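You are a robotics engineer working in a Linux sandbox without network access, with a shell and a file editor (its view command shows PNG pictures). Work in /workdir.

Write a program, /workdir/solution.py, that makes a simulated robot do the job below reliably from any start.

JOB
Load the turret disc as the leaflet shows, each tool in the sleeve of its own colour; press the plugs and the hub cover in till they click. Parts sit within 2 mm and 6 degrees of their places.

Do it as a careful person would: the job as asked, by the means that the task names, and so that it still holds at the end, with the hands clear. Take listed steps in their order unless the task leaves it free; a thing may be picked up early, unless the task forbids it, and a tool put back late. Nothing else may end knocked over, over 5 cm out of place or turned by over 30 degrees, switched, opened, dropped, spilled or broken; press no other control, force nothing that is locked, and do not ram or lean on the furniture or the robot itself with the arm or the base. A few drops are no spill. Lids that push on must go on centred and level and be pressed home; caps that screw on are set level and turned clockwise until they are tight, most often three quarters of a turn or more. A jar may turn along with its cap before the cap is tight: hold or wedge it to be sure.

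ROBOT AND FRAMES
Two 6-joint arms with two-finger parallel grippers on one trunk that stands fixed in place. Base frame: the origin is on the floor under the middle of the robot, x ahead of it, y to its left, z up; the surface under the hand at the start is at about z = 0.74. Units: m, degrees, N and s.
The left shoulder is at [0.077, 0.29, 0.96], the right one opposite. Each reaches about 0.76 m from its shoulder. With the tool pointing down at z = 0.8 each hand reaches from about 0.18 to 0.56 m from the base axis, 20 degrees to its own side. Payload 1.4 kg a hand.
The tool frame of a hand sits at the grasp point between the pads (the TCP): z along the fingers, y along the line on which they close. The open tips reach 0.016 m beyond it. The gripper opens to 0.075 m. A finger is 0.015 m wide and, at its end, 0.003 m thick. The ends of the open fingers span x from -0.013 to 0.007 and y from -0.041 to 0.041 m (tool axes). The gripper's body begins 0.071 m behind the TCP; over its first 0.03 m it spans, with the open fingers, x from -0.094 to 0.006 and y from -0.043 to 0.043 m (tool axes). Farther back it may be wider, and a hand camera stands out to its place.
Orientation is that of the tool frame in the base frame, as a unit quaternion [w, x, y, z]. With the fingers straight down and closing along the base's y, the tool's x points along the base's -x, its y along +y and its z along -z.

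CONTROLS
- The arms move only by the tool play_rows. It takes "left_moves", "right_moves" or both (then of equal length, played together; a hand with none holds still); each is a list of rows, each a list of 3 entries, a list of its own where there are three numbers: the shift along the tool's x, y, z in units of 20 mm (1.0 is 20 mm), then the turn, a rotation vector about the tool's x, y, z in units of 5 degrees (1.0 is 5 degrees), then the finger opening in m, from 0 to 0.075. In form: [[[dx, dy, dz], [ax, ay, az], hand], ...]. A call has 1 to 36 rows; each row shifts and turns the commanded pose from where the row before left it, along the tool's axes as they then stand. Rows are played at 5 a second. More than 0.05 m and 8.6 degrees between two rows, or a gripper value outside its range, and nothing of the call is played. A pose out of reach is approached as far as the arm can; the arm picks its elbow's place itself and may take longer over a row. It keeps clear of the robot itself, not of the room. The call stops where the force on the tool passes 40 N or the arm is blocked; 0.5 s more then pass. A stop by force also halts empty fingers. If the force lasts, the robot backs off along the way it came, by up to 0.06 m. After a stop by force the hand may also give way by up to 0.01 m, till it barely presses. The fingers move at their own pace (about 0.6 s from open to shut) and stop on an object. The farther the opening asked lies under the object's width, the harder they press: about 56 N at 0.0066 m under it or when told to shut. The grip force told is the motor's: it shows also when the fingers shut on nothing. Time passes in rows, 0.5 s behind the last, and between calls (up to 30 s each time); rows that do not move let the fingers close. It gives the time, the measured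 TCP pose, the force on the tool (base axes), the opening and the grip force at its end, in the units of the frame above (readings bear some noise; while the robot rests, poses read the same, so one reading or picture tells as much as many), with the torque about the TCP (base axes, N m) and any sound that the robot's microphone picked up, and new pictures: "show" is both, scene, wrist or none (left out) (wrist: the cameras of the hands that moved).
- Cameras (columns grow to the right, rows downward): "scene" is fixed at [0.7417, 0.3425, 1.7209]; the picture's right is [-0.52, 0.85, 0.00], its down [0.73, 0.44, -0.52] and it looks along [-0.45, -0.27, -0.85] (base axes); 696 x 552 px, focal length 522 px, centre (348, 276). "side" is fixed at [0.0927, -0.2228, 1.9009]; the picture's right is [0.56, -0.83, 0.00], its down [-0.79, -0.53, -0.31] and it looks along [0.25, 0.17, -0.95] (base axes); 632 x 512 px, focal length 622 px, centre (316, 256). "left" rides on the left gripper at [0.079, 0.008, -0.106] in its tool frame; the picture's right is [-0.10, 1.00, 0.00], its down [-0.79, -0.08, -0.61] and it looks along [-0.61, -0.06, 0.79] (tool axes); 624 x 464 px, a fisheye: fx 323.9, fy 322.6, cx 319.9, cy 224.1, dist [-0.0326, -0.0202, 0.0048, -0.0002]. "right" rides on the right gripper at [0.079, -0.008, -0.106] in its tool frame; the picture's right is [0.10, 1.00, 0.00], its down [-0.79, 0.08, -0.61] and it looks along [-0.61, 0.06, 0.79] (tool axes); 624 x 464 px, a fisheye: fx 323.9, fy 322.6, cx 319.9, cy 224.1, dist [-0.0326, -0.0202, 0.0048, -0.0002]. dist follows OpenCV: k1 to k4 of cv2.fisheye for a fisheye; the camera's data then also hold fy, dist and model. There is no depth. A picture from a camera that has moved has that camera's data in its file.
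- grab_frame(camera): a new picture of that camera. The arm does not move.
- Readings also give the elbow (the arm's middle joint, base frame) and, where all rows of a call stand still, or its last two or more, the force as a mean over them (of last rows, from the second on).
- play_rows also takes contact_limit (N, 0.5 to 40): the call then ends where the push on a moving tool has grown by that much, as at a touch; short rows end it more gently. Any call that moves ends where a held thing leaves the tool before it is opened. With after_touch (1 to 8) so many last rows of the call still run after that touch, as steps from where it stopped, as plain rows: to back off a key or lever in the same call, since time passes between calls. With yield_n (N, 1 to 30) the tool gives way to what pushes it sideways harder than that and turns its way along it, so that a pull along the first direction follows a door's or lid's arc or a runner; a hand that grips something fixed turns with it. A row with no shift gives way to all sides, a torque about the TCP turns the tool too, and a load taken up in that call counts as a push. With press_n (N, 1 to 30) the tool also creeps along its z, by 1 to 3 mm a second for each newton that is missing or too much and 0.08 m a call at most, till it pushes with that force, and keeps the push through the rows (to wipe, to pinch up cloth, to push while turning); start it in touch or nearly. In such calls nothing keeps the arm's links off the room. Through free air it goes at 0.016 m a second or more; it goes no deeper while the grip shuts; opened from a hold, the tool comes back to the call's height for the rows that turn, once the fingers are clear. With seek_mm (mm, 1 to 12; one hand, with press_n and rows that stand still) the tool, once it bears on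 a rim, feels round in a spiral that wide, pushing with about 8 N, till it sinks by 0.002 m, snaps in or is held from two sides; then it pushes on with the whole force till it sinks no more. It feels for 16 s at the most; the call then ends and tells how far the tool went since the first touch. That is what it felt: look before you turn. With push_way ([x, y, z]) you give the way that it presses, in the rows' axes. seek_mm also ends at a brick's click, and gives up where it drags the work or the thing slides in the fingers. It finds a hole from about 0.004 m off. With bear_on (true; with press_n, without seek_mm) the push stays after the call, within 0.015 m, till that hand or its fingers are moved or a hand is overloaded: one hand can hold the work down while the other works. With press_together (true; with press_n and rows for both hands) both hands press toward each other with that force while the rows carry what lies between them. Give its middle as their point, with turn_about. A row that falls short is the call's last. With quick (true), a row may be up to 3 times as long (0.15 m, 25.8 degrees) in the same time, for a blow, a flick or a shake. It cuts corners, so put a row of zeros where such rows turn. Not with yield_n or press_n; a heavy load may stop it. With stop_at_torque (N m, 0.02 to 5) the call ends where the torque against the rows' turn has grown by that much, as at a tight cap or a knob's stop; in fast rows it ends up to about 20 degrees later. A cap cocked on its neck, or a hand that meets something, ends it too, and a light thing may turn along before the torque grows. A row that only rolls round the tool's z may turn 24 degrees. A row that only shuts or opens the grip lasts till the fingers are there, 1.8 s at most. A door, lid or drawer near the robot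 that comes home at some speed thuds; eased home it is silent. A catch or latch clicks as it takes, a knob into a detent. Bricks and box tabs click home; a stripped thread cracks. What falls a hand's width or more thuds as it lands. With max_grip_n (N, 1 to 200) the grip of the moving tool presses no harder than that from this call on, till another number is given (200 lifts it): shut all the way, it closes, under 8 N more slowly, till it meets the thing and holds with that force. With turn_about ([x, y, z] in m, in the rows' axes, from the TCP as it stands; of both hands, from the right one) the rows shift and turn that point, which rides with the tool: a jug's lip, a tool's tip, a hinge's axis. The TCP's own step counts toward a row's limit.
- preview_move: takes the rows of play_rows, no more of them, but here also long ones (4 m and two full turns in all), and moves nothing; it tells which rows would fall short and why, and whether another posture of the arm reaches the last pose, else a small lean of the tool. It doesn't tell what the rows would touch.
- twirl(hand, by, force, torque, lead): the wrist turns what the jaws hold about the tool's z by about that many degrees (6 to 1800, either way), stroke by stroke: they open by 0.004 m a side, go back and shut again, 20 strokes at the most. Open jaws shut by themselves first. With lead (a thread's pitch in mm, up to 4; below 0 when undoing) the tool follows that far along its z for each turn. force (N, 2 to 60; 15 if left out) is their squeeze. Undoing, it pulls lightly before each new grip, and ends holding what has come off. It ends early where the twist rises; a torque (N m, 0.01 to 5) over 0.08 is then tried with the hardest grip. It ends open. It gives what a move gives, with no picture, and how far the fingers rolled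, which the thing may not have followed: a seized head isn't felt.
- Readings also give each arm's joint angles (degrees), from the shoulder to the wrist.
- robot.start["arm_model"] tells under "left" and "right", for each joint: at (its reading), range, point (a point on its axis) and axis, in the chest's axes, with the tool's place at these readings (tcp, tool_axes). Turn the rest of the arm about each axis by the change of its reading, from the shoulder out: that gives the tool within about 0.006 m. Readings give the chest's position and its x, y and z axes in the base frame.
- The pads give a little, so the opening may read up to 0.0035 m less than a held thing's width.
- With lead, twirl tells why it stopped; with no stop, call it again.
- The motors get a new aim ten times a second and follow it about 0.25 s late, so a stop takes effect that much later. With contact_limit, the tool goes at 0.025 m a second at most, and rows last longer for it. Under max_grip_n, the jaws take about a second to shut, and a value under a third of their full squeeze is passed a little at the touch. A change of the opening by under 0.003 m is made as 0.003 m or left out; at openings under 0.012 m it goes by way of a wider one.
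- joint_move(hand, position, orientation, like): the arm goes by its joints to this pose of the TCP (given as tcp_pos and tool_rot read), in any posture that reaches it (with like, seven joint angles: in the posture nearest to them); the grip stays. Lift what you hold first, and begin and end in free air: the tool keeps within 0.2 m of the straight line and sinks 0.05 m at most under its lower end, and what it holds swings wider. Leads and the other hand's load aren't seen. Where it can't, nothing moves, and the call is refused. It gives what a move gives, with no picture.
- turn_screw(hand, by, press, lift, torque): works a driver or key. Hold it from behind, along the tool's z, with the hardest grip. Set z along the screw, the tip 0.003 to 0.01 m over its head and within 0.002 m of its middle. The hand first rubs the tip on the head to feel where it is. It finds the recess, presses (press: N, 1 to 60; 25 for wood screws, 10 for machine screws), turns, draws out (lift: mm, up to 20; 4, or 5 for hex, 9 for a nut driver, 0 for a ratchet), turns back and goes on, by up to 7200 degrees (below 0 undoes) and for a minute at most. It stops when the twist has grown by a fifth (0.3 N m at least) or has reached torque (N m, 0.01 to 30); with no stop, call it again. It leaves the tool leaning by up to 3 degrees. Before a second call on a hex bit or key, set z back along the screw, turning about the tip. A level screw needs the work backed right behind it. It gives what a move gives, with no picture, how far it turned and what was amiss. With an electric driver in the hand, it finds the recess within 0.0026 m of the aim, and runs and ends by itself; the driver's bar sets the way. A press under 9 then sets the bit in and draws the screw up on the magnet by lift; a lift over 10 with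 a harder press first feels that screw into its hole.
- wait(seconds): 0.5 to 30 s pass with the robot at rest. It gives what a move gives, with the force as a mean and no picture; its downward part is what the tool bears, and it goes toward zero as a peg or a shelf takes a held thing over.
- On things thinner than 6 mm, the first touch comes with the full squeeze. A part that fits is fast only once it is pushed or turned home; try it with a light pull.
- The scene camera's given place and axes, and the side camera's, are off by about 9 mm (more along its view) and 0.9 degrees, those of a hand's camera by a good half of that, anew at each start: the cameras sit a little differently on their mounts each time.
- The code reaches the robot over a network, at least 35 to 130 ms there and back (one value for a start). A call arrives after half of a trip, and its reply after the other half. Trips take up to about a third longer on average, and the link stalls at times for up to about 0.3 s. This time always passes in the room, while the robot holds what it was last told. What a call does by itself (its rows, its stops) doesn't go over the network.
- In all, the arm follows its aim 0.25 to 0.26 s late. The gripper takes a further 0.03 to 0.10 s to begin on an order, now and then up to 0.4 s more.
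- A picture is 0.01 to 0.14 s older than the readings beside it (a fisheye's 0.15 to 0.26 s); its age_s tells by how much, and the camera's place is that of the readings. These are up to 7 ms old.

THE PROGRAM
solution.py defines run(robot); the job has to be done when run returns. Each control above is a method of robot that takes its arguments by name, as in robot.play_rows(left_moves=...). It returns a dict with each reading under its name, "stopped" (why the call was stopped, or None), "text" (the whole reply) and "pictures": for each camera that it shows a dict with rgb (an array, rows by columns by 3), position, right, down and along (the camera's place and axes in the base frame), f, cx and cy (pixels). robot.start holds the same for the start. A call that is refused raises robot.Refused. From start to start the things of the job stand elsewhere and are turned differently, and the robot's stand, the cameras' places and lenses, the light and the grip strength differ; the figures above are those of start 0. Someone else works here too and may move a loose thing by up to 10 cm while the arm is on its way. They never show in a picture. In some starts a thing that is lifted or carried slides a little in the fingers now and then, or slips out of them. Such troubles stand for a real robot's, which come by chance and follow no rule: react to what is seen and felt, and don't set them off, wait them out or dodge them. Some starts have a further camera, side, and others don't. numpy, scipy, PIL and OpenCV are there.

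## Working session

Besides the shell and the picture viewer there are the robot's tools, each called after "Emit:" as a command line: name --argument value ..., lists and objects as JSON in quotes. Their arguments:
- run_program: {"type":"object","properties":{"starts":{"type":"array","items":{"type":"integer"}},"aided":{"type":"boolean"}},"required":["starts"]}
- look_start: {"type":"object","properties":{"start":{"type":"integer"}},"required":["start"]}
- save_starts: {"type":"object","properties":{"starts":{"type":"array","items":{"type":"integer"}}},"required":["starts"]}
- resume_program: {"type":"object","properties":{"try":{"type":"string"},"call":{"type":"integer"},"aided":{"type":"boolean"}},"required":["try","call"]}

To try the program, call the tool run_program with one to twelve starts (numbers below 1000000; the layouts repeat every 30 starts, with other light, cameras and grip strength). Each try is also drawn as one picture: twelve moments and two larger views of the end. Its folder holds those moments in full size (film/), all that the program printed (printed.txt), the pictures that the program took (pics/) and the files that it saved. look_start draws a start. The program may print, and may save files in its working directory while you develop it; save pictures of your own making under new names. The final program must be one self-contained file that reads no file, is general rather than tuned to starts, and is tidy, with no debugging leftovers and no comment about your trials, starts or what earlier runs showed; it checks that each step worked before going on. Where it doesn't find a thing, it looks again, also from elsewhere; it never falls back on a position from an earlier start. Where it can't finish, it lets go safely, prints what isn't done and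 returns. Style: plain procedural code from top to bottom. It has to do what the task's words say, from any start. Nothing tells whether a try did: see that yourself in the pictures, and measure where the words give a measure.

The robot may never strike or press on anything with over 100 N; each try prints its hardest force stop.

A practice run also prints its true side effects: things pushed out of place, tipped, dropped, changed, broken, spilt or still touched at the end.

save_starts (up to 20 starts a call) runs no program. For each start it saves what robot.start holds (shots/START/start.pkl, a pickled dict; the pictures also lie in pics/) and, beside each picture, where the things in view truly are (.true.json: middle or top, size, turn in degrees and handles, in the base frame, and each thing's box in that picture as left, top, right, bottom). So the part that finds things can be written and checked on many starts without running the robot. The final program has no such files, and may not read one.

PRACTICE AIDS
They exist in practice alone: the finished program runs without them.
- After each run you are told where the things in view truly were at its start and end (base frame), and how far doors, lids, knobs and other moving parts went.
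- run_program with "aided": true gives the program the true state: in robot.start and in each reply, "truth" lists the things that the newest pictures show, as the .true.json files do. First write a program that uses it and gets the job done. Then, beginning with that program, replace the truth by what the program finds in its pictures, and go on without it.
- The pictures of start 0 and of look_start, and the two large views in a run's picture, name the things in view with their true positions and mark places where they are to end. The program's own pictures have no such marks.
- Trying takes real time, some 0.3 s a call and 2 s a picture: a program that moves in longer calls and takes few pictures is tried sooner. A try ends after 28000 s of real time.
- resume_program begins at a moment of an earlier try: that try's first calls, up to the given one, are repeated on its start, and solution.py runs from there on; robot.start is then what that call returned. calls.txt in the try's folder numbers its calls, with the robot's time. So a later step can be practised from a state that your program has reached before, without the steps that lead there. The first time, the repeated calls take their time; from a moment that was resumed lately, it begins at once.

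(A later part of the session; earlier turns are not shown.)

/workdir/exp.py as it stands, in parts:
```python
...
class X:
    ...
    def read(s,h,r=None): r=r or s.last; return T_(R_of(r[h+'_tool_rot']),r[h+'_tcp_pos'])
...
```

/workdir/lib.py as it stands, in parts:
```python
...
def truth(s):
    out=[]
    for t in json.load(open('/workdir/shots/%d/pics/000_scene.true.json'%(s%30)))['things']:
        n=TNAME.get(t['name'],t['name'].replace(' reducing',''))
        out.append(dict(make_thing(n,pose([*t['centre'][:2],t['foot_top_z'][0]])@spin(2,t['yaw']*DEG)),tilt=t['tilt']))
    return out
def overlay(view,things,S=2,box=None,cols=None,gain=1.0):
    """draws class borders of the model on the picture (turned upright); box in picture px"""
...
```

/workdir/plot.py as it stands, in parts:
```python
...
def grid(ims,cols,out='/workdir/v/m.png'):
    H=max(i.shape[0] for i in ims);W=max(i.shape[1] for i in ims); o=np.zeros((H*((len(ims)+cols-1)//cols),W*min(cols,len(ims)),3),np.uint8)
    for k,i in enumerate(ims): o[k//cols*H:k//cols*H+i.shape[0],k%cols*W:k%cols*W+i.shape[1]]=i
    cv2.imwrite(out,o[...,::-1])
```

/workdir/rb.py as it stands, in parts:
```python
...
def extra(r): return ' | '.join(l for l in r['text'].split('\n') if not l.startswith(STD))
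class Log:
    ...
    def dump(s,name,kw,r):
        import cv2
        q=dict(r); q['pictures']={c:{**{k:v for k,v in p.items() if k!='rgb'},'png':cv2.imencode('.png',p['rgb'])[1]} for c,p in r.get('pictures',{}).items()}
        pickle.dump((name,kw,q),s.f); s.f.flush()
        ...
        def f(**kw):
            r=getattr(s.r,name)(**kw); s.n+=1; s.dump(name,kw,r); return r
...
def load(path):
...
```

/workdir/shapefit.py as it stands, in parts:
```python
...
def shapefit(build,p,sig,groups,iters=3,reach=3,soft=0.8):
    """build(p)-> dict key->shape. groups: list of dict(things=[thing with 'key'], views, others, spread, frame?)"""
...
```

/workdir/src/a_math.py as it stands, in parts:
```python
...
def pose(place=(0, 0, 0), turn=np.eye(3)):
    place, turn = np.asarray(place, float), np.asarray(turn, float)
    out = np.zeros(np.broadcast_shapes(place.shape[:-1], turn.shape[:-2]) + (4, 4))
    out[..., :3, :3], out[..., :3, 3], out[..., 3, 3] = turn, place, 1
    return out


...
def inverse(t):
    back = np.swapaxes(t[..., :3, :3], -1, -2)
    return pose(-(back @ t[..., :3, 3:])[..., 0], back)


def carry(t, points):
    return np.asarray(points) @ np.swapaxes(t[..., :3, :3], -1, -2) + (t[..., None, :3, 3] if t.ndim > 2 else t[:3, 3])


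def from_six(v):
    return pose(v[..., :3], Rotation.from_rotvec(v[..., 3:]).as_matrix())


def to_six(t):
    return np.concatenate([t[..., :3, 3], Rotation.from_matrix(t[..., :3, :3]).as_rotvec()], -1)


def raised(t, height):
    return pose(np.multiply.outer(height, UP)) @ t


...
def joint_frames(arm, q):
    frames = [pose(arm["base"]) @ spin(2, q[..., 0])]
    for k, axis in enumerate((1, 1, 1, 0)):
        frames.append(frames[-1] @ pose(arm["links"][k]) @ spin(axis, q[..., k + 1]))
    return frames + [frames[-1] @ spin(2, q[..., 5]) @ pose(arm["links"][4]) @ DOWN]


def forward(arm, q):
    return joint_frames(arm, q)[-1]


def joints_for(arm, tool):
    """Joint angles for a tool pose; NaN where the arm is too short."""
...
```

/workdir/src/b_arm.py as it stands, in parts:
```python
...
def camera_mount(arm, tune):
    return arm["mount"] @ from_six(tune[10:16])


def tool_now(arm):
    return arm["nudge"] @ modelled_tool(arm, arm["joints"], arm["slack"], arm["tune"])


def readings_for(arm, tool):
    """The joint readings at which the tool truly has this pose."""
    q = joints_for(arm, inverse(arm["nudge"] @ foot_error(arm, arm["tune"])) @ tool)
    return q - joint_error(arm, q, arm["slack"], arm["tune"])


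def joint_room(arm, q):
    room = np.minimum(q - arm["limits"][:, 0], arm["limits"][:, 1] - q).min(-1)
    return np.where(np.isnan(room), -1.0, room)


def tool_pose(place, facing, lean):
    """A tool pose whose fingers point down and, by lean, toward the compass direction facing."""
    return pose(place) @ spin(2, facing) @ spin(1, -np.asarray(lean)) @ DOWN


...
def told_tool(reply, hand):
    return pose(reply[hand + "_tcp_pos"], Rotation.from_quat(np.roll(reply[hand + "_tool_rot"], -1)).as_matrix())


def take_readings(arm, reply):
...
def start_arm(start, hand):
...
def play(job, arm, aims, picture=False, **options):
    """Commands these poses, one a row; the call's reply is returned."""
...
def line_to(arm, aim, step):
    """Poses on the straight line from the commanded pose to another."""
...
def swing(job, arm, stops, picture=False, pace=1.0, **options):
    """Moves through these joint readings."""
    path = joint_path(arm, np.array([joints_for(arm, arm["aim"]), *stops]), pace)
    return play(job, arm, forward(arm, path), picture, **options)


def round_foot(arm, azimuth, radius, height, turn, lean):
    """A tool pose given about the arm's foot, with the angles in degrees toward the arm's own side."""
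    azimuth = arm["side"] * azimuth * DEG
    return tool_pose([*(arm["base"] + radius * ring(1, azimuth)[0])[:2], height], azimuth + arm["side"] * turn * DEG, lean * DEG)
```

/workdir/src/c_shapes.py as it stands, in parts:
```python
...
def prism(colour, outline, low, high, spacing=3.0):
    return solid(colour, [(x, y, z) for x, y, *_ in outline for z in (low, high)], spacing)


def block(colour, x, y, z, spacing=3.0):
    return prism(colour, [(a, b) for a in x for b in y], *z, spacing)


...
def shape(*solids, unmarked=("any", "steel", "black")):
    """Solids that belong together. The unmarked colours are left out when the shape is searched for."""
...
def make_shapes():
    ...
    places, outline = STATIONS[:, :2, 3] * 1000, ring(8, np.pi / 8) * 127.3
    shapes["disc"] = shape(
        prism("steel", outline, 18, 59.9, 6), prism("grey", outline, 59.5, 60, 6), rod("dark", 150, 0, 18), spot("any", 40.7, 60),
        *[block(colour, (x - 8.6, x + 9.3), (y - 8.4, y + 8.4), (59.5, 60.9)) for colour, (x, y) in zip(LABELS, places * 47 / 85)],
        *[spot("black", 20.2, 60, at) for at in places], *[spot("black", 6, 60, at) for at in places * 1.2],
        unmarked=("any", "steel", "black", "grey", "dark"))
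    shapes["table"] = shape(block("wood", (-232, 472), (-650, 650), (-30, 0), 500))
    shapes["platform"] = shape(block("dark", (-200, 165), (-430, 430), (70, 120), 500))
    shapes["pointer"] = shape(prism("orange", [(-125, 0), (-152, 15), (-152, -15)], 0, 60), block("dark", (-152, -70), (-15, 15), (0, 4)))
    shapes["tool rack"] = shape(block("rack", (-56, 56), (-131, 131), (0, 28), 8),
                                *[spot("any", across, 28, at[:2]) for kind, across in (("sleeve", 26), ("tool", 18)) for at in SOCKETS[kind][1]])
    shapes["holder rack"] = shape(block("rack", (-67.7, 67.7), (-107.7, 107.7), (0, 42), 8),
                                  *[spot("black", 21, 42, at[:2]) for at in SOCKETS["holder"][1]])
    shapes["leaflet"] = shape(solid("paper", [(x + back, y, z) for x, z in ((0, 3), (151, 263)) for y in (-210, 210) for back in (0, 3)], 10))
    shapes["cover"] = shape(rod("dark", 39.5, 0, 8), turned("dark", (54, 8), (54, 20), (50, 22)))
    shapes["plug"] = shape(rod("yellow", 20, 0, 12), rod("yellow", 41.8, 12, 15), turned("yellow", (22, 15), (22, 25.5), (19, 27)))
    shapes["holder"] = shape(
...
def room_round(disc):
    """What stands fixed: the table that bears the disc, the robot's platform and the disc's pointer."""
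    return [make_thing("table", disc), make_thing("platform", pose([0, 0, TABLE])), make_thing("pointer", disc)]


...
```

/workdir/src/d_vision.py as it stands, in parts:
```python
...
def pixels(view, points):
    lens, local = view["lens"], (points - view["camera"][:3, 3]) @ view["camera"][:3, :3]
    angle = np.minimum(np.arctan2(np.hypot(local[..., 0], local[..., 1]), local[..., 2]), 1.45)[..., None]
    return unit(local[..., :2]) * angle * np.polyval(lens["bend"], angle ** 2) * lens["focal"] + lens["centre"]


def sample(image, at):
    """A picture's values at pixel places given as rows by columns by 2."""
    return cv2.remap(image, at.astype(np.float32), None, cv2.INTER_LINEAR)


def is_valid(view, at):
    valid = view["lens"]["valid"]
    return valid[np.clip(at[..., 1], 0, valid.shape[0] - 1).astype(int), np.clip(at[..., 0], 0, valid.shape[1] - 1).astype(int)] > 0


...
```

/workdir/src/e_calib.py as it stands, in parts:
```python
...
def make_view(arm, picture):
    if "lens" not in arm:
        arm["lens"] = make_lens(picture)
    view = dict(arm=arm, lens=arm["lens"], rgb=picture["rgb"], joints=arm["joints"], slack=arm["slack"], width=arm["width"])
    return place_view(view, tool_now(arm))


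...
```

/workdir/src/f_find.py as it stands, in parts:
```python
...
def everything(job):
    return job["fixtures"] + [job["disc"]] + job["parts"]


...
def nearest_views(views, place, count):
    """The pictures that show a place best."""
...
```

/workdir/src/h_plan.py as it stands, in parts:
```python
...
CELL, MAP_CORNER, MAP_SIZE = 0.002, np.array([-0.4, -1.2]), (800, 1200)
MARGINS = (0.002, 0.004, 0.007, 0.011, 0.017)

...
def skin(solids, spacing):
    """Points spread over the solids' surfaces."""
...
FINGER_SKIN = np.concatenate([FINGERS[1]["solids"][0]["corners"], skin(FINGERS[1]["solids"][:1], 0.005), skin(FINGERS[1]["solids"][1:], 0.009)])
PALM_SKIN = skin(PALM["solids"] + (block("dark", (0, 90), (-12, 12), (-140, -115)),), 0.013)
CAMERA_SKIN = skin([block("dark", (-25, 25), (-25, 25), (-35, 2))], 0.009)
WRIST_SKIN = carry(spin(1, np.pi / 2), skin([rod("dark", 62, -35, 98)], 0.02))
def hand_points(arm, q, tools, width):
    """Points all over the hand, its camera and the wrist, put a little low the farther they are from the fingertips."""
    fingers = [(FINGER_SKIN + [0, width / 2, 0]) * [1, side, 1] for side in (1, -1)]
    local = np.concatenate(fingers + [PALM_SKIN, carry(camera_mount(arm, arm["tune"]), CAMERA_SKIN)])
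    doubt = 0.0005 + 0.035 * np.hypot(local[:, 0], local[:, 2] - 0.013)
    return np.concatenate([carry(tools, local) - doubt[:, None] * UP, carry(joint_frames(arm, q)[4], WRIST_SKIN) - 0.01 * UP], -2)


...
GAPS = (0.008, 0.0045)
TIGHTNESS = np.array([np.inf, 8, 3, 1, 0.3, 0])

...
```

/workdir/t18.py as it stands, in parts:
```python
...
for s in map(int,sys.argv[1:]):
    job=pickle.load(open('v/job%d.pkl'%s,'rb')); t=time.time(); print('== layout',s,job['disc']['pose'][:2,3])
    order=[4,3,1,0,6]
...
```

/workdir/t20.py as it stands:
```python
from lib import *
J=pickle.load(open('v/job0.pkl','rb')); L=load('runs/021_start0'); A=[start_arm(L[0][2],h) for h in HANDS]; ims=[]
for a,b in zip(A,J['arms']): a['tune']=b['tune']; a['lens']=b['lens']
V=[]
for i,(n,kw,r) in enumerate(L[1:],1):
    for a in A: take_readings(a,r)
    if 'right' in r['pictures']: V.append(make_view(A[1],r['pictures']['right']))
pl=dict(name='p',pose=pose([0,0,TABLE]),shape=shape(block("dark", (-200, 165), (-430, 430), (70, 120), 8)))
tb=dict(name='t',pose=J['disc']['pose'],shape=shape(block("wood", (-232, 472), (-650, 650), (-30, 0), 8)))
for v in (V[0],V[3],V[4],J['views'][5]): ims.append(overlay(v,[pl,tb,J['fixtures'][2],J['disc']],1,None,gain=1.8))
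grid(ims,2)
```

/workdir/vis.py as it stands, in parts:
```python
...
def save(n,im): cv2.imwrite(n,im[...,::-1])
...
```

View /workdir/v/m.png

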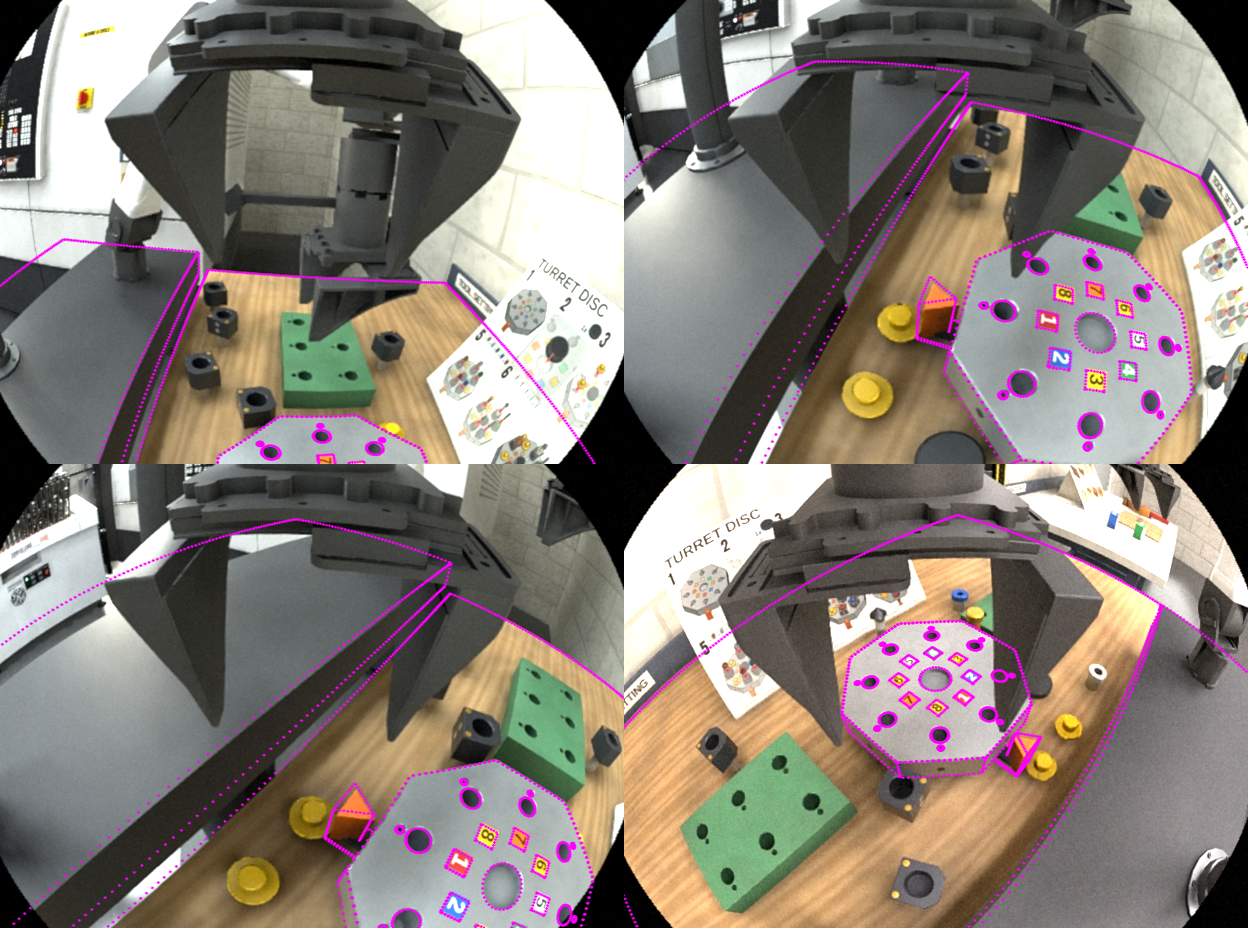

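```bash
cd /workdir; export OMP_NUM_THREADS=1 OPENBLAS_NUM_THREADS=1; cat shapefit.py; cat >> t20.py <<'E'
ims=[]
def po(tip,base,w,top,low): return dict(name='p',pose=J['disc']['pose'],shape=shape(prism("orange", [(tip, 0), (base, w), (base, -w)], low, top)))
P=po(-123,-148,12.5,56,4)
for v in [V[3],V[4]]+J['views']:
    c=pixels(v,carry(P['pose'],P['shape']['middle']))
    if is_valid(v,c) and np.linalg.norm(carry(P['pose'],P['shape']['middle'])-v['camera'][:3,3])<0.42 and 50<c[0]<570 and 50<c[1]<410:
        ims.append(overlay(v,[P,J['disc']],4,(int(c[0])-40,int(c[1])-45,int(c[0])+40,int(c[1])+45),gain=1.5))
grid(ims[:8],4)
E
python t20.py
```

```text
from lib import *
from scipy.spatial import cKDTree
def shapefit(build,p,sig,groups,iters=3,reach=3,soft=0.8):
    """build(p)-> dict key->shape. groups: list of dict(things=[thing with 'key'], views, others, spread, frame?)"""
    names=list(p); p=dict(p); p0=dict(p)
    for it in range(iters):
        S=build(p); D={}
        for n in names:
            S2=build({**p,n:p[n]+0.01})
            for k in S:
                j=cKDTree(S2[k]['points']).query(S[k]['points'])[1]; d=(S2[k]['points'][j]-S[k]['points'])/0.01
                d[np.linalg.norm(d,axis=1)>0.005]=0; D[n,k]=d
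        trees={k:cKDTree(S[k]['points']) for k in S}; H=np.diag([1/sig.get(n,3.0)**2 for n in names]); b=H@np.array([p0[n]-p[n] for n in names]); ss=sw=0
        for g in groups:
            for t in g['things']: t['shape']=S[t['key']]
            if 'start' in g:
                for t,s in zip(g['things'],g['start']): t['pose']=s
            else: g['start']=[t['pose'] for t in g['things']]
            fr=g.get('frame',g['start'][0]); g['res']=fit(g['things'],g['views'],g['others'],g['spread'],g.get('reach',reach),fr,soft)
            mv=g['things'][0]['pose']@inverse(g['start'][0]); g['moved']=to_six(inverse(fr)@mv@fr); fr=mv@fr; R=[];Y=[];Wt=[]
            for v in g['views']:
                f=find_edges(v,g['things'],[t for t in g['others']+v['hand'] if not any(t is u for u in g['things'])],3)
                if not f: continue
                P,a,w,off,sc=f; near=sc*np.exp(-0.5*(off/soft/1.3)**2); J=np.zeros((len(P),len(names)))
                for t in g['things']:
                    dist,j=trees[t['key']].query(carry(inverse(t['pose']),P)); m=dist<1e-7
                    for c,n in enumerate(names): J[m,c]=((D[n,t['key']][j[m]]@t['pose'][:3,:3].T)*a[m]).sum(1)
                al=a@fr[:3,:3]; R.append(np.c_[J,al,np.cross(carry(inverse(fr),P),al)]); Y.append((near*off).sum(1)/(near.sum(1)+1e-9)); Wt.append(w*near.sum(1)/(near.sum(1)+0.15))
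            if not R: continue
            R,Y,Wt=map(np.concatenate,(R,Y,Wt)); A=(R.T*Wt)@R; y=(R.T*Wt)@Y; n=len(names); pr=np.diag(1/np.square(g['spread'])); A[n:,n:]+=pr; y[n:]-=pr@g['moved']
            K=A[:n,n:]@np.linalg.inv(A[n:,n:]); H=H+A[:n,:n]-K@A[n:,:n]; b=b+y[:n]-K@y[n:]; ss+=Wt@Y**2; sw+=Wt.sum()
        d=np.linalg.solve(H,b)
        for n,x in zip(names,d): p[n]+=x
        print('rms %.3f share %.3f'%(np.sqrt(ss/sw),np.mean([g['res']['share'] for g in groups])),' '.join('%s=%.2f'%(n,p[n])+('(%.2f)'%s if it==iters-1 else '') for n,s in zip(names,np.sqrt(np.diag(np.linalg.inv(H))))) if it in (0,iters-1) else '')
    return p
```

View /workdir/v/m.png

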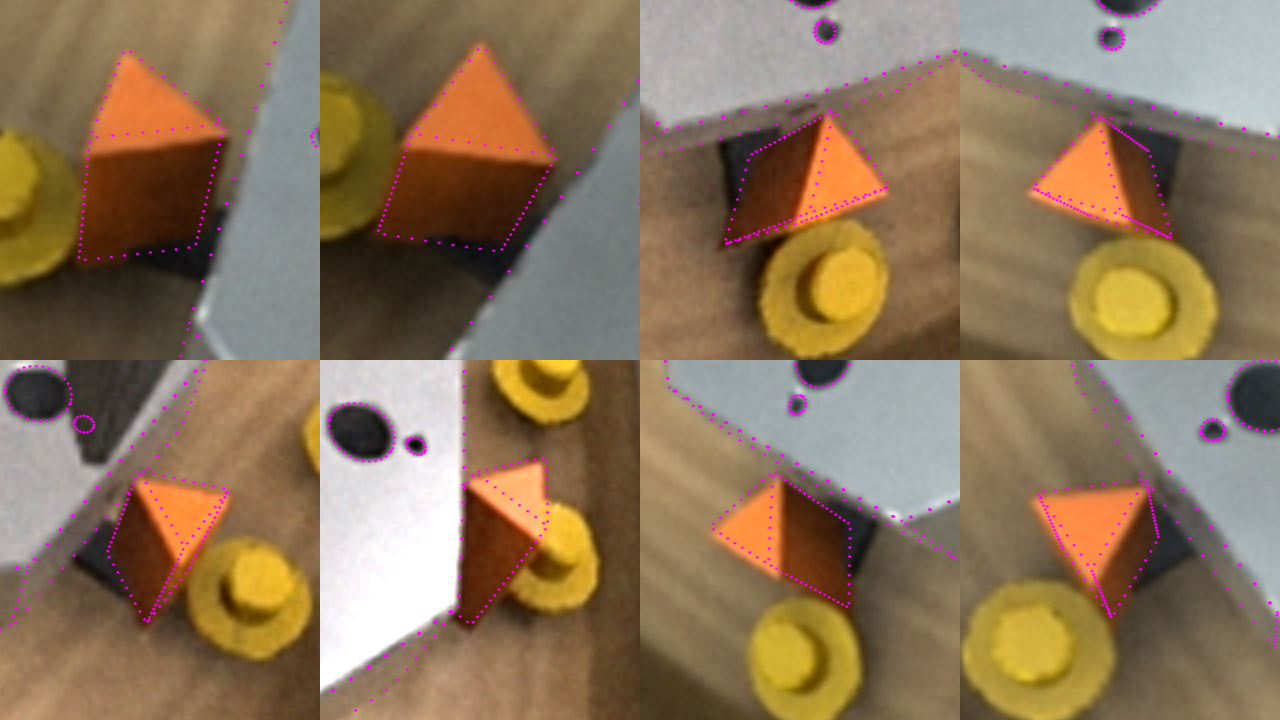

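```bash
cd /workdir; export OMP_NUM_THREADS=1 OPENBLAS_NUM_THREADS=1; cat > t21.py <<'E'
from shapefit import *
G=[];G2=[]
for s in (0,1,2,3,4,5):
    J=pickle.load(open('v/job%d.pkl'%s,'rb'))
    po=dict(J['fixtures'][2],key='p'); oth=[t for t in everything(J) if t['name']!='pointer']
    G.append(dict(things=[po],views=nearest_views(J['views'],carry(po['pose'],[-0.14,0,0.04]),6),others=oth,spread=[0.0003]*3+[1e-4]*3))
p=shapefit(lambda p:dict(p=shape(prism("orange", [(p['tip'], 0), (p['base'], p['w']), (p['base'], -p['w'])], p['low'], p['top']))),dict(tip=-123,base=-148,w=13,low=2,top=56),{},G)
# platform: top front edge by brightness step
J=pickle.load(open('v/job0.pkl','rb')); L=load('runs/021_start0'); A=[start_arm(L[0][2],h) for h in HANDS]
for a,b in zip(A,J['arms']): a['tune']=b['tune']; a['lens']=b['lens']
V=[]
for i,(n,kw,r) in enumerate(L[1:],1):
    for a in A: take_readings(a,r)
    if 'right' in r['pictures']: V.append(make_view(A[1],r['pictures']['right']))
V+=J['views']; X,Z=np.meshgrid(np.arange(0.14,0.18,0.001),np.arange(0.83,0.89,0.001)); S=0
for v in V:
    g=np.log(cv2.GaussianBlur(v['rgb'].astype(np.float32).mean(2),(0,0),0.8)+8); m=np.hypot(cv2.Sobel(g,5,1,0),cv2.Sobel(g,5,0,1))
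    for y in np.arange(-0.4,0.4,0.02):
        P=np.stack([X,0*X+y,Z],-1); at=pixels(v,P); S=S+np.minimum(sample(m,at),1)*is_valid(v,at)
k=np.argsort(-S.ravel())[:6]; print(X.ravel()[k],Z.ravel()[k],S.ravel()[k],np.median(S))
E
python t21.py
```

```text
rms 0.818 share 0.684 tip=-123.63 base=-149.64 w=14.15 low=1.53 top=52.23
rms 0.562 share 0.749 
rms 0.525 share 0.756 tip=-122.87(0.17) base=-149.76(0.13) w=14.40(0.09) low=1.70(0.29) top=51.63(0.20)
[0.167 0.167 0.168 0.168 0.167 0.166] [0.857 0.858 0.86  0.859 0.859 0.855] [220.747 220.067 219.045 217.852 216.367 215.365] 44.632446
```

```bash
cd /workdir; export OMP_NUM_THREADS=1 OPENBLAS_NUM_THREADS=1
python - <<'E'
import re
p='src/c_shapes.py'; s=open(p).read()
s=s.replace('prism("orange", [(-125, 0), (-152, 15), (-152, -15)], 0, 60), block("dark", (-152, -70), (-15, 15), (0, 4))','prism("orange", [(-123, 0), (-149.8, 14.4), (-149.8, -14.4)], 0, 52), block("dark", (-140, -70), (-14, 14), (0, 4))')
open(p,'w').write(s)
p='src/h_plan.py'; s=open(p).read()
s=s.replace('MARGINS = (0.002, 0.004, 0.007, 0.011, 0.017)','MARGINS = (0.0, 0.002, 0.004, 0.007, 0.011, 0.017)')
s=s.replace('TIGHTNESS = np.array([np.inf, 8, 3, 1, 0.3, 0])','TIGHTNESS = np.array([np.inf, 16, 8, 3, 1, 0.3, 0])')
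s=s.replace('(-25, 25), (-25, 25), (-35, 2)','(-20, 20), (-20, 20), (-30, 3)').replace('(0, 90), (-12, 12), (-140, -115)','(0, 90), (-8, 8), (-134, -118)')
s=s.replace('carry(camera_mount(arm, arm["tune"]), CAMERA_SKIN)','carry(arm["mount"], CAMERA_SKIN)')
open(p,'w').write(s)
p='t18.py'; s=open(p).read()
s=s.replace("t=time.time(); print('== layout'","job['fixtures'][:3]=room_round(job['disc']['pose']); t=time.time(); print('== layout'")
open(p,'w').write(s)
E
(V=7 python t18.py 0 1 2 3 4 5 > /tmp/a.txt &  V=7 python t18.py 6 7 8 9 14 17 > /tmp/b.txt; wait); cat /tmp/a.txt /tmp/b.txt
```

```text
== layout 0 [ 0.384 -0.053]
  plug           8 r c18.8 l20 j56 13,31>0,-6 g
  holder         4 l c3.8 l2 j56 0,-8>-1,2 | r c0.5 l8 j56 0,-10>4,16
  10 s
== layout 1 [0.426 0.053]
  holder         1 l c3.8 l8 j56 -7,-45>3,43 | r c0.4 l2 j56 -1,-45>1,39
  holder         7 l c5.7 l32 j56 -9,-11>6,14 | l c0.5 l2 j56 -3,-70>0,24
  white sleeve   5 r c7.9 l38 j56 28,46>4,9 g
  7 s
== layout 2 [ 0.415 -0.054]
  8 s
== layout 3 [ 0.478 -0.031]
  holder         5 l c5.5 l8 j56 -1,6>0,9 | r c2.3 l26 j56 0,1>-12,-23
  holder         1 l c3.9 l8 j56 -7,-48>4,46 | r c0.5 l2 j56 -2,-45>1,52
  holder         7 l c7.5 l38 j56 23,41>-10,-6 | l c0.8 l2 j56 0,77>-2,-48
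  white tool     5 l c7.7 l44 j56 -16,-10>2,9
  12 s
== layout 4 [ 0.466 -0.046]
  plug           3 l c3.4 l8 j56 -1,-4>-2,1 | r c0.2 l2 j56 -2,-20>-1,-5
  holder         5 l c5.7 l8 j56 -7,-53>0,8 | r c2.4 l26 j56 -2,0>-13,-25
  holder         4 l c3.7 l8 j56 0,6>0,8 | r c0.6 l14 j56 -1,0>3,22
  holder         7 l c4.3 l20 j56 7,25>9,34 | l c0.5 l8 j56 -8,-53>2,32
  11 s
== layout 5 [ 0.43 -0.1 ]
  holder         4 l c3.7 l8 j56 1,13>0,2 | r c0.6 l8 j56 0,-2>4,27
  holder         7 l c5.7 l32 j56 -5,-11>-13,-24 | r c0.5 l8 j56 6,47>-3,-34
  9 s
== layout 6 [0.373 0.119]
  orange tool    7 r c3.3 l8 j56 0,-3>0,0 | l c0.2 l8 j56 0,0>0,6
  6 s
== layout 7 [ 0.429 -0.098]
  holder         4 l c3.7 l8 j56 -4,-31>0,6 | r c0.6 l8 j56 -2,-1>1,27
  11 s
== layout 8 [0.384 0.043]
  5 s
== layout 9 [0.41  0.003]
  holder         4 l c3.9 l8 j56 -3,-11>3,45 | r c0.7 l8 j56 -5,-46>2,13
  holder         7 l c4.5 l20 j56 -15,-43>9,33 | l c0.5 l8 j56 -8,-53>2,30
  7 s
== layout 14 [0.374 0.043]
  5 s
== layout 17 [ 0.422 -0.204]
  holder         2 l c3.5 l8 j56 1,7>0,3 | r c0.4 l2 j56 0,-5>-2,-48
  9 s
```

```bash
cd /workdir; cat > solution.py <<'E'
import sys,os; sys.path.insert(0,'/workdir')
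from lib import *
def run(robot):
    sys.stdout=open('out.txt','w',buffering=1)
    job=dict(robot=robot,arms=[start_arm(robot.start,h) for h in HANDS],clicked=False)
    for a in job['arms']: swing(job,a,[joints_for(a,round_foot(a,*PARKED))])
    s=int(os.getcwd().split('start')[1]); rng=np.random.default_rng(s); a=job['arms'][s%2]; out=[]
    while len(out)<500:
        p=[rng.uniform(0.19,0.29),a['side']*rng.uniform(-0.1,0.6),rng.uniform(0.77,0.92) if rng.random()<0.3 else rng.uniform(0.77,0.81)]
        T=tool_pose(p,rng.uniform(-np.pi,np.pi),rng.uniform(-25,35)*DEG); q=joints_for(a,T)
        if joint_room(a,q)<3*DEG: continue
        w=rng.uniform(0.025,0.07); q1=joints_for(a,raised(T,0.12)); q0=joints_for(a,a['aim'])
        if joint_room(a,q1)<0: continue
        P=np.concatenate([forward(a,np.linspace(q0,q1,6)),[raised(T,0.06),T]]); S=to_six(inverse(P[:-1])@P[1:])
        try: r=robot.preview_move(**{a['hand']+'_moves':[[(x[:3]/0.02).tolist(),(x[3:]/5/DEG).tolist(),w] for x in S]})
        except robot.Refused as e: print(e); continue
        out.append((a['hand'],T,w,r['text']))
    pickle.dump(out,open('prev.pkl','wb'))
E
```

```text
(no output)
```

Emit:
run_program --starts '[0,1]'

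```text
start 0: the program ran to its end; ended at 52 s after 502 calls; force stops 0; side effects: none; picture: runs/022_start0/film.png
truly, at the start (base frame, m): tool holder middle [0.206, 0.378, 0.775], turned 22.0 degrees; red reducing sleeve middle [0.309, -0.335, 0.758], turned 128.0 degrees; spotting drill middle [0.44, -0.458, 0.786], turned -90.0 degrees; tool holder middle [0.303, 0.087, 0.775], turned -164.0 degrees; blue reducing sleeve middle [0.501, -0.256, 0.758], turned -49.0 degrees; twist drill middle [0.44, -0.296, 0.798], turned -90.0 degrees; tool holder middle [0.222, 0.148, 0.775], turned 26.0 degrees; green reducing sleeve middle [0.443, -0.5, 0.758], turned -2.0 degrees; reamer middle [0.44, -0.404, 0.794], turned -90.0 degrees; tool holder middle [0.239, 0.28, 0.775], turned -114.0 degrees; white reducing sleeve middle [0.214, -0.251, 0.758], turned -145.0 degrees; countersink middle [0.529, -0.085, 0.782], turned -177.0 degrees; tool holder middle [0.525, 0.227, 0.775], turned 104.0 degrees; orange reducing sleeve middle [0.322, -0.452, 0.758], turned 24.0 degrees; bar stop middle [0.416, -0.183, 0.778], turned 165.0 degrees; blanking plug middle [0.208, -0.139, 0.753], turned 153.0 degrees
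truly, at the end (base frame, m): tool holder middle [0.206, 0.378, 0.775], turned 22.0 degrees; red reducing sleeve middle [0.309, -0.335, 0.758], turned 128.0 degrees; spotting drill middle [0.44, -0.458, 0.786], turned -90.0 degrees; tool holder middle [0.303, 0.087, 0.775], turned -164.0 degrees; blue reducing sleeve middle [0.501, -0.256, 0.758], turned -49.0 degrees; twist drill middle [0.44, -0.296, 0.798], turned -90.0 degrees; tool holder middle [0.222, 0.148, 0.775], turned 26.0 degrees; green reducing sleeve middle [0.443, -0.5, 0.758], turned -2.0 degrees; reamer middle [0.44, -0.404, 0.794], turned -90.0 degrees; tool holder middle [0.239, 0.28, 0.775], turned -114.0 degrees; white reducing sleeve middle [0.214, -0.251, 0.758], turned -145.0 degrees; countersink middle [0.529, -0.085, 0.782], turned -177.0 degrees; tool holder middle [0.525, 0.227, 0.775], turned 104.0 degrees; orange reducing sleeve middle [0.322, -0.452, 0.758], turned 24.0 degrees; bar stop middle [0.416, -0.183, 0.778], turned 165.0 degrees; blanking plug middle [0.208, -0.139, 0.753], turned 153.0 degrees

start 1: the program ran to its end; ended at 61 s after 502 calls; force stops 0; side effects: none; picture: runs/022_start1/film.png
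truly, at the start (base frame, m): tool holder middle [0.261, 0.221, 0.775], turned 17.0 degrees; red reducing sleeve middle [0.359, -0.254, 0.758], turned 81.0 degrees; spotting drill middle [0.49, -0.358, 0.786], turned -90.0 degrees; tool holder middle [0.248, 0.14, 0.775], turned 77.0 degrees; blue reducing sleeve middle [0.559, -0.352, 0.758], turned 109.0 degrees; twist drill middle [0.49, -0.196, 0.798], turned -90.0 degrees; tool holder middle [0.431, 0.51, 0.775], turned -86.0 degrees; green reducing sleeve middle [0.325, 0.165, 0.758], turned -165.0 degrees; reamer middle [0.49, -0.304, 0.794], turned -90.0 degrees; tool holder middle [0.66, 0.362, 0.775], turned -8.0 degrees; white reducing sleeve middle [0.585, 0.002, 0.758], turned 133.0 degrees; countersink middle [0.521, 0.153, 0.782], turned 103.0 degrees; tool holder middle [0.576, 0.242, 0.775], turned 24.0 degrees; orange reducing sleeve middle [0.381, -0.314, 0.758], turned 94.0 degrees; bar stop middle [0.385, -0.483, 0.778], turned 77.0 degrees; blanking plug middle [0.345, 0.466, 0.753], turned -125.0 degrees
truly, at the end (base frame, m): tool holder middle [0.261, 0.221, 0.775], turned 17.0 degrees; red reducing sleeve middle [0.359, -0.254, 0.758], turned 81.0 degrees; spotting drill middle [0.49, -0.358, 0.786], turned -90.0 degrees; tool holder middle [0.248, 0.14, 0.775], turned 77.0 degrees; blue reducing sleeve middle [0.559, -0.352, 0.758], turned 109.0 degrees; twist drill middle [0.49, -0.196, 0.798], turned -90.0 degrees; tool holder middle [0.431, 0.51, 0.775], turned -86.0 degrees; green reducing sleeve middle [0.325, 0.165, 0.758], turned -165.0 degrees; reamer middle [0.49, -0.304, 0.794], turned -90.0 degrees; tool holder middle [0.66, 0.362, 0.775], turned -8.0 degrees; white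 reducing sleeve middle [0.585, 0.002, 0.758], turned 133.0 degrees; countersink middle [0.521, 0.153, 0.782], turned 103.0 degrees; tool holder middle [0.576, 0.242, 0.775], turned 24.0 degrees; orange reducing sleeve middle [0.381, -0.314, 0.758], turned 94.0 degrees; bar stop middle [0.385, -0.483, 0.778], turned 77.0 degrees; blanking plug middle [0.345, 0.466, 0.753], turned -125.0 degrees
```

```bash
cd /workdir; export OMP_NUM_THREADS=1 OPENBLAS_NUM_THREADS=1; cat > t22.py <<'E'
from lib import *
from collections import Counter
import re
D=pickle.load(open('runs/022_start0/prev.pkl','rb'))+pickle.load(open('runs/022_start1/prev.pkl','rb'))
for t,n in Counter(re.sub(r'[-\d.]+','#',d[3])[:260] for d in D).most_common(8): print(n,t)
print([d[3] for d in D if 'body' in d[3]][:2])
E
python t22.py; head -3 runs/022_start0/out.txt
```

```text
722 every row is in reach
77 left hand would fall short: row # (row #: the arm would meet the robot's body; short by # m and # degrees; no clear posture reaches the last pose from here; it does with the tool turned by [#, #, #] degrees about the base axes)
72 right hand would fall short: row # (row #: the arm would meet the robot's body; short by # m and # degrees; no clear posture reaches the last pose from here; it does with the tool turned by [#, #, #] degrees about the base axes)
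34 left hand would fall short: row #, # (row #: the arm would meet the robot's body; short by # m and # degrees; no clear posture reaches the last pose from here)
32 right hand would fall short: row #, # (row #: the arm would meet the robot's body; short by # m and # degrees; no clear posture reaches the last pose from here)
13 right hand would fall short: row #, # (row #: the arm would meet the robot's body; short by # m and # degrees; no clear posture reaches the last pose from here; it does with the tool turned by [#, #, #] degrees about the base axes)
12 left hand would fall short: row #, # (row #: the arm would meet the robot's body; short by # m and # degrees; no clear posture reaches the last pose from here; it does with the tool turned by [#, #, #] degrees about the base axes)
10 right hand would fall short: row # (row #: the arm would meet the robot's body; short by # m and # degrees; no clear posture reaches the last pose from here)
["left hand would fall short: row 6, 7 (row 6: the arm would meet the robot's body; short by 0.019 m and 0.0 degrees; no clear posture reaches the last pose from here)", "left hand would fall short: row 7 (row 7: the arm would meet the robot's body; short by 0.025 m and 0.0 degrees; no clear posture reaches the last pose from here; it does with the tool turned by [-1.0, 14.0, -5.0] degrees about the base axes)"]
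```

```bash
cd /workdir; export OMP_NUM_THREADS=1 OPENBLAS_NUM_THREADS=1; cat > t22.py <<'E'
from lib import *
import re
D=pickle.load(open('runs/022_start0/prev.pkl','rb'))+pickle.load(open('runs/022_start1/prev.pkl','rb'))
J=pickle.load(open('v/job0.pkl','rb')); A={a['hand']:a for a in J['arms']}; R=[]
def boxd(P): return np.linalg.norm(np.maximum(np.stack([P[:,0]-0.165,np.abs(P[:,1])-0.43,P[:,2]-0.86],1),0),axis=1).min()
def cyl(P,a): return (np.hypot(P[:,0]-0.06,np.abs(P[:,1])-0.3)[P[:,2]<1.0].tolist()+[1])
for h,T,w,t in D:
    a=A[h]; cam=carry(T@a['mount'],CAMERA_SKIN); c0=(T@a['mount'])[None,:3,3]
    fin=carry(T,np.concatenate([(FINGER_SKIN + [0, w / 2, 0]) * [1, side, 1] for side in (1, -1)])); palm=carry(T,skin(PALM['solids'],0.013)); wr=carry(joint_frames(a,joints_for(a,T))[4],WRIST_SKIN)
    R.append([('body' in t),boxd(c0),boxd(fin),boxd(palm),boxd(wr),min(cyl(c0,a)),min(cyl(palm,a)),abs(T[1,3]),boxd(cam),c0[0,0],c0[0,2]])
R=np.array(R); np.save('/tmp/R.npy',R); R[:,1:]*=1000; bad=R[:,0]>0
def hist(col,m,bins):
    print('   '.join('%d:%d/%d'%(b,(bad&m&(R[:,col]>=b)&(R[:,col]<b2)).sum(),(m&(R[:,col]>=b)&(R[:,col]<b2)).sum()) for b,b2 in zip(bins[:-1],bins[1:])))
print('cam'); hist(1,(R[:,2]>25)&(R[:,3]>25)&(R[:,5]>130),list(range(0,90,5))+[999])
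print('fin'); hist(2,(R[:,1]>60)&(R[:,5]>130),list(range(0,50,4))+[999])
print('palm'); hist(3,(R[:,1]>60)&(R[:,5]>130),list(range(0,50,4))+[999])
print('cyl'); hist(5,(R[:,1]>60)&(R[:,2]>25)&(R[:,3]>25),list(range(50,150,8))+[9999])
E
python t22.py
```

```text
cam
0:12/13   5:1/6   10:1/5   15:0/8   20:2/11   25:0/12   30:0/11   35:0/9   40:0/8   45:0/15   50:0/16   55:0/20   60:0/15   65:0/22   70:0/22   75:0/22   80:0/21   85:1/329
fin
0:131/136   4:9/22   8:6/15   12:0/13   16:0/13   20:0/21   24:0/17   28:1/25   32:0/25   36:0/21   40:0/21   44:0/16   48:0/316
palm
0:114/114   4:9/11   8:10/17   12:5/19   16:4/16   20:1/18   24:0/14   28:1/22   32:0/12   36:1/17   40:1/17   44:0/19   48:1/365
cyl
50:0/0   58:0/0   66:0/0   74:1/1   82:0/0   90:1/1   98:0/1   106:0/0   114:0/4   122:0/5   130:0/2   138:0/5   146:1/424
```

```bash
cd /workdir; export OMP_NUM_THREADS=1 OPENBLAS_NUM_THREADS=1; cat > t23.py <<'E'
from lib import *
J=pickle.load(open('v/job0.pkl','rb')); A={a['hand']:a for a in J['arms']}; X=[];Y=[]
def jac(a,q,p):
    F=joint_frames(a,q); ax=[F[k][:3,i] for k,i in enumerate((2,1,1,1,0))]+[-F[5][:3,2]]; at=[f[:3,3] for f in F[:5]]+[F[4][:3,3]]
    return np.array([np.r_[np.cross(x,p-o),x] for x,o in zip(ax,at)])
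for run in ['013_start0','014_start0','016_start0','017_start0','018_start0','019_start0','020_start0','020_start1']:
    L=load('runs/'+run); aim={h:told_tool(L[0][2],h) for h in HANDS}; ok={h:'arm_model' in L[0][2] and L[0][2]['time']<1 for h in HANDS}
    for n,kw,r in L[1:]:
        if 'left_tcp_pos' not in r: continue
        for h in HANDS:
            if h+'_moves' in kw and n=='play_rows':
                for d,t,w in kw[h+'_moves']: aim[h]=aim[h]@from_six(np.r_[np.array(d)*0.02,np.array(t)*5*DEG])
                if 'press_n' in kw or 'turn_about' in kw or 'reach' in r['text']: ok[h]=False
                elif r['stopped']: aim[h]=told_tool(r,h); ok[h]=False
                if ok[h]:
                    T=told_tool(r,h); q=joints_for(A[h],T); X.append(joints_for(A[h],aim[h])-q); Y.append(jac(A[h],q,T[:3,3])@np.r_[r[h+'_force'],r[h+'_moment']])
X=np.array(X);Y=np.array(Y); print(len(X))
for j in range(6):
    k=(X[:,j]@Y[:,j])/(X[:,j]@X[:,j]); print(j+1,'K %.1f'%k,'dq rms %.2f max %.2f deg'%(X[:,j].std()/DEG,np.abs(X[:,j]).max()/DEG),'tau rms %.3f res %.3f'%(Y[:,j].std(),(Y[:,j]-k*X[:,j]).std()))
print(sorted((s,t['name'],round(t['tilt'])) for s in range(30) for t in truth(s) if t['tilt']>5))
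E
python t23.py
```

```text
857
1 K -10.9 dq rms 0.19 max 0.57 deg tau rms 0.255 res 0.252
2 K -36.1 dq rms 0.50 max 5.55 deg tau rms 0.777 res 0.704
3 K -8.5 dq rms 0.83 max 2.95 deg tau rms 1.212 res 1.205
4 K -2.5 dq rms 0.76 max 7.27 deg tau rms 0.905 res 0.905
5 K -0.8 dq rms 0.18 max 0.77 deg tau rms 0.106 res 0.106
6 K -3.7 dq rms 0.23 max 0.68 deg tau rms 0.058 res 0.056
[(7, 'blue sleeve', 82)]
```

```bash
cd /workdir; cat > solution.py <<'E'
import sys,os; sys.path.insert(0,'/workdir')
from lib import *
def jac(a,q,p):
    F=joint_frames(a,q); ax=[F[k][:3,i] for k,i in enumerate((2,1,1,1,0))]+[-F[5][:3,2]]; at=[f[:3,3] for f in F[:5]]+[F[4][:3,3]]
    return np.array([np.r_[np.cross(x,p-o),x] for x,o in zip(ax,at)])
def run(robot):
    sys.stdout=open('out.txt','w',buffering=1)
    J=pickle.load(open('/workdir/v/job0.pkl','rb'))
    job=dict(robot=robot,arms=[start_arm(robot.start,h) for h in HANDS],clicked=False)
    for a,b in zip(job['arms'],J['arms']): a['tune']=b['tune']; swing(job,a,[joints_for(a,round_foot(a,*PARKED))])
    a=job['arms'][1]; a['opening']=0.0; out=[]; p=carry(J['disc']['pose'],[0.025,-0.06,0.06])
    def rec(r,tag):
        T=a['told']; dq=joints_for(a,a['aim'])-a['joints']; tau=jac(a,a['joints'],T[:3,3])@np.r_[r['right_force'],r['right_moment']]
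        tip=carry(tool_now(a),[0.002,0,0.0158])
        print(tag,(dq/DEG).round(2),tau.round(2),r['right_force'],((tip-p)*1000).round(1),r['stopped'],extra(r)[:100]); out.append((dq,tau,r['stopped']))
    for face,lean in ((35,10),(35,35),(75,25),(0,-5)):
        T=tool_pose(p,face*DEG,lean*DEG)@pose([-0.002,0,-0.0158])
        swing(job,a,[readings_for(a,raised(T,0.08))]); rec(swing(job,a,[readings_for(a,raised(T,0.004))]),'free')
        rec(play(job,a,line_to(a,forward(a,readings_for(a,raised(T,-0.005))),0.01)),'touch'); q=a['joints']
        for F in (5,10,20,30):
            K=np.array([80,80,80,10,10,10])
            aim=forward(a,q+jac(a,q,carry(a['told'],[0.002,0,0.0158]))[:,:3]@[0,0,-F]/K)
            rec(play(job,a,line_to(a,aim,0.01)+[aim] if 0 else list(line_to(a,aim,0.01))+[aim]*2),'F%d'%F)
        play(job,a,line_to(a,forward(a,q),0.015)); swing(job,a,[readings_for(a,raised(T,0.08))])
    pickle.dump(out,open('k.pkl','wb'))
E
```

```text
(no output)
```

Emit:
run_program --starts '[0]'

```text
start 0: the program ran to its end; ended at 65 s after 38 calls; force stops 0; side effects: none; picture: runs/023_start0/film.png
truly, at the start (base frame, m): tool holder middle [0.206, 0.378, 0.775], turned 22.0 degrees; red reducing sleeve middle [0.309, -0.335, 0.758], turned 128.0 degrees; spotting drill middle [0.44, -0.458, 0.786], turned -90.0 degrees; tool holder middle [0.303, 0.087, 0.775], turned -164.0 degrees; blue reducing sleeve middle [0.501, -0.256, 0.758], turned -49.0 degrees; twist drill middle [0.44, -0.296, 0.798], turned -90.0 degrees; tool holder middle [0.222, 0.148, 0.775], turned 26.0 degrees; green reducing sleeve middle [0.443, -0.5, 0.758], turned -2.0 degrees; reamer middle [0.44, -0.404, 0.794], turned -90.0 degrees; tool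 holder middle [0.239, 0.28, 0.775], turned -114.0 degrees; white reducing sleeve middle [0.214, -0.251, 0.758], turned -145.0 degrees; countersink middle [0.529, -0.085, 0.782], turned -177.0 degrees; tool holder middle [0.525, 0.227, 0.775], turned 104.0 degrees; orange reducing sleeve middle [0.322, -0.452, 0.758], turned 24.0 degrees; bar stop middle [0.416, -0.183, 0.778], turned 165.0 degrees; blanking plug middle [0.208, -0.139, 0.753], turned 153.0 degrees
truly, at the end (base frame, m): tool holder middle [0.206, 0.378, 0.775], turned 22.0 degrees; red reducing sleeve middle [0.309, -0.335, 0.758], turned 128.0 degrees; spotting drill middle [0.44, -0.458, 0.786], turned -90.0 degrees; tool holder middle [0.303, 0.087, 0.775], turned -164.0 degrees; blue reducing sleeve middle [0.501, -0.256, 0.758], turned -49.0 degrees; twist drill middle [0.44, -0.296, 0.798], turned -90.0 degrees; tool holder middle [0.222, 0.148, 0.775], turned 26.0 degrees; green reducing sleeve middle [0.443, -0.5, 0.758], turned -2.0 degrees; reamer middle [0.44, -0.404, 0.794], turned -90.0 degrees; tool holder middle [0.239, 0.28, 0.775], turned -114.0 degrees; white reducing sleeve middle [0.214, -0.251, 0.758], turned -145.0 degrees; countersink middle [0.529, -0.085, 0.782], turned -177.0 degrees; tool holder middle [0.525, 0.227, 0.775], turned 104.0 degrees; orange reducing sleeve middle [0.322, -0.452, 0.758], turned 24.0 degrees; bar stop middle [0.416, -0.183, 0.778], turned 165.0 degrees; blanking plug middle [0.208, -0.139, 0.753], turned 153.0 degrees
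```

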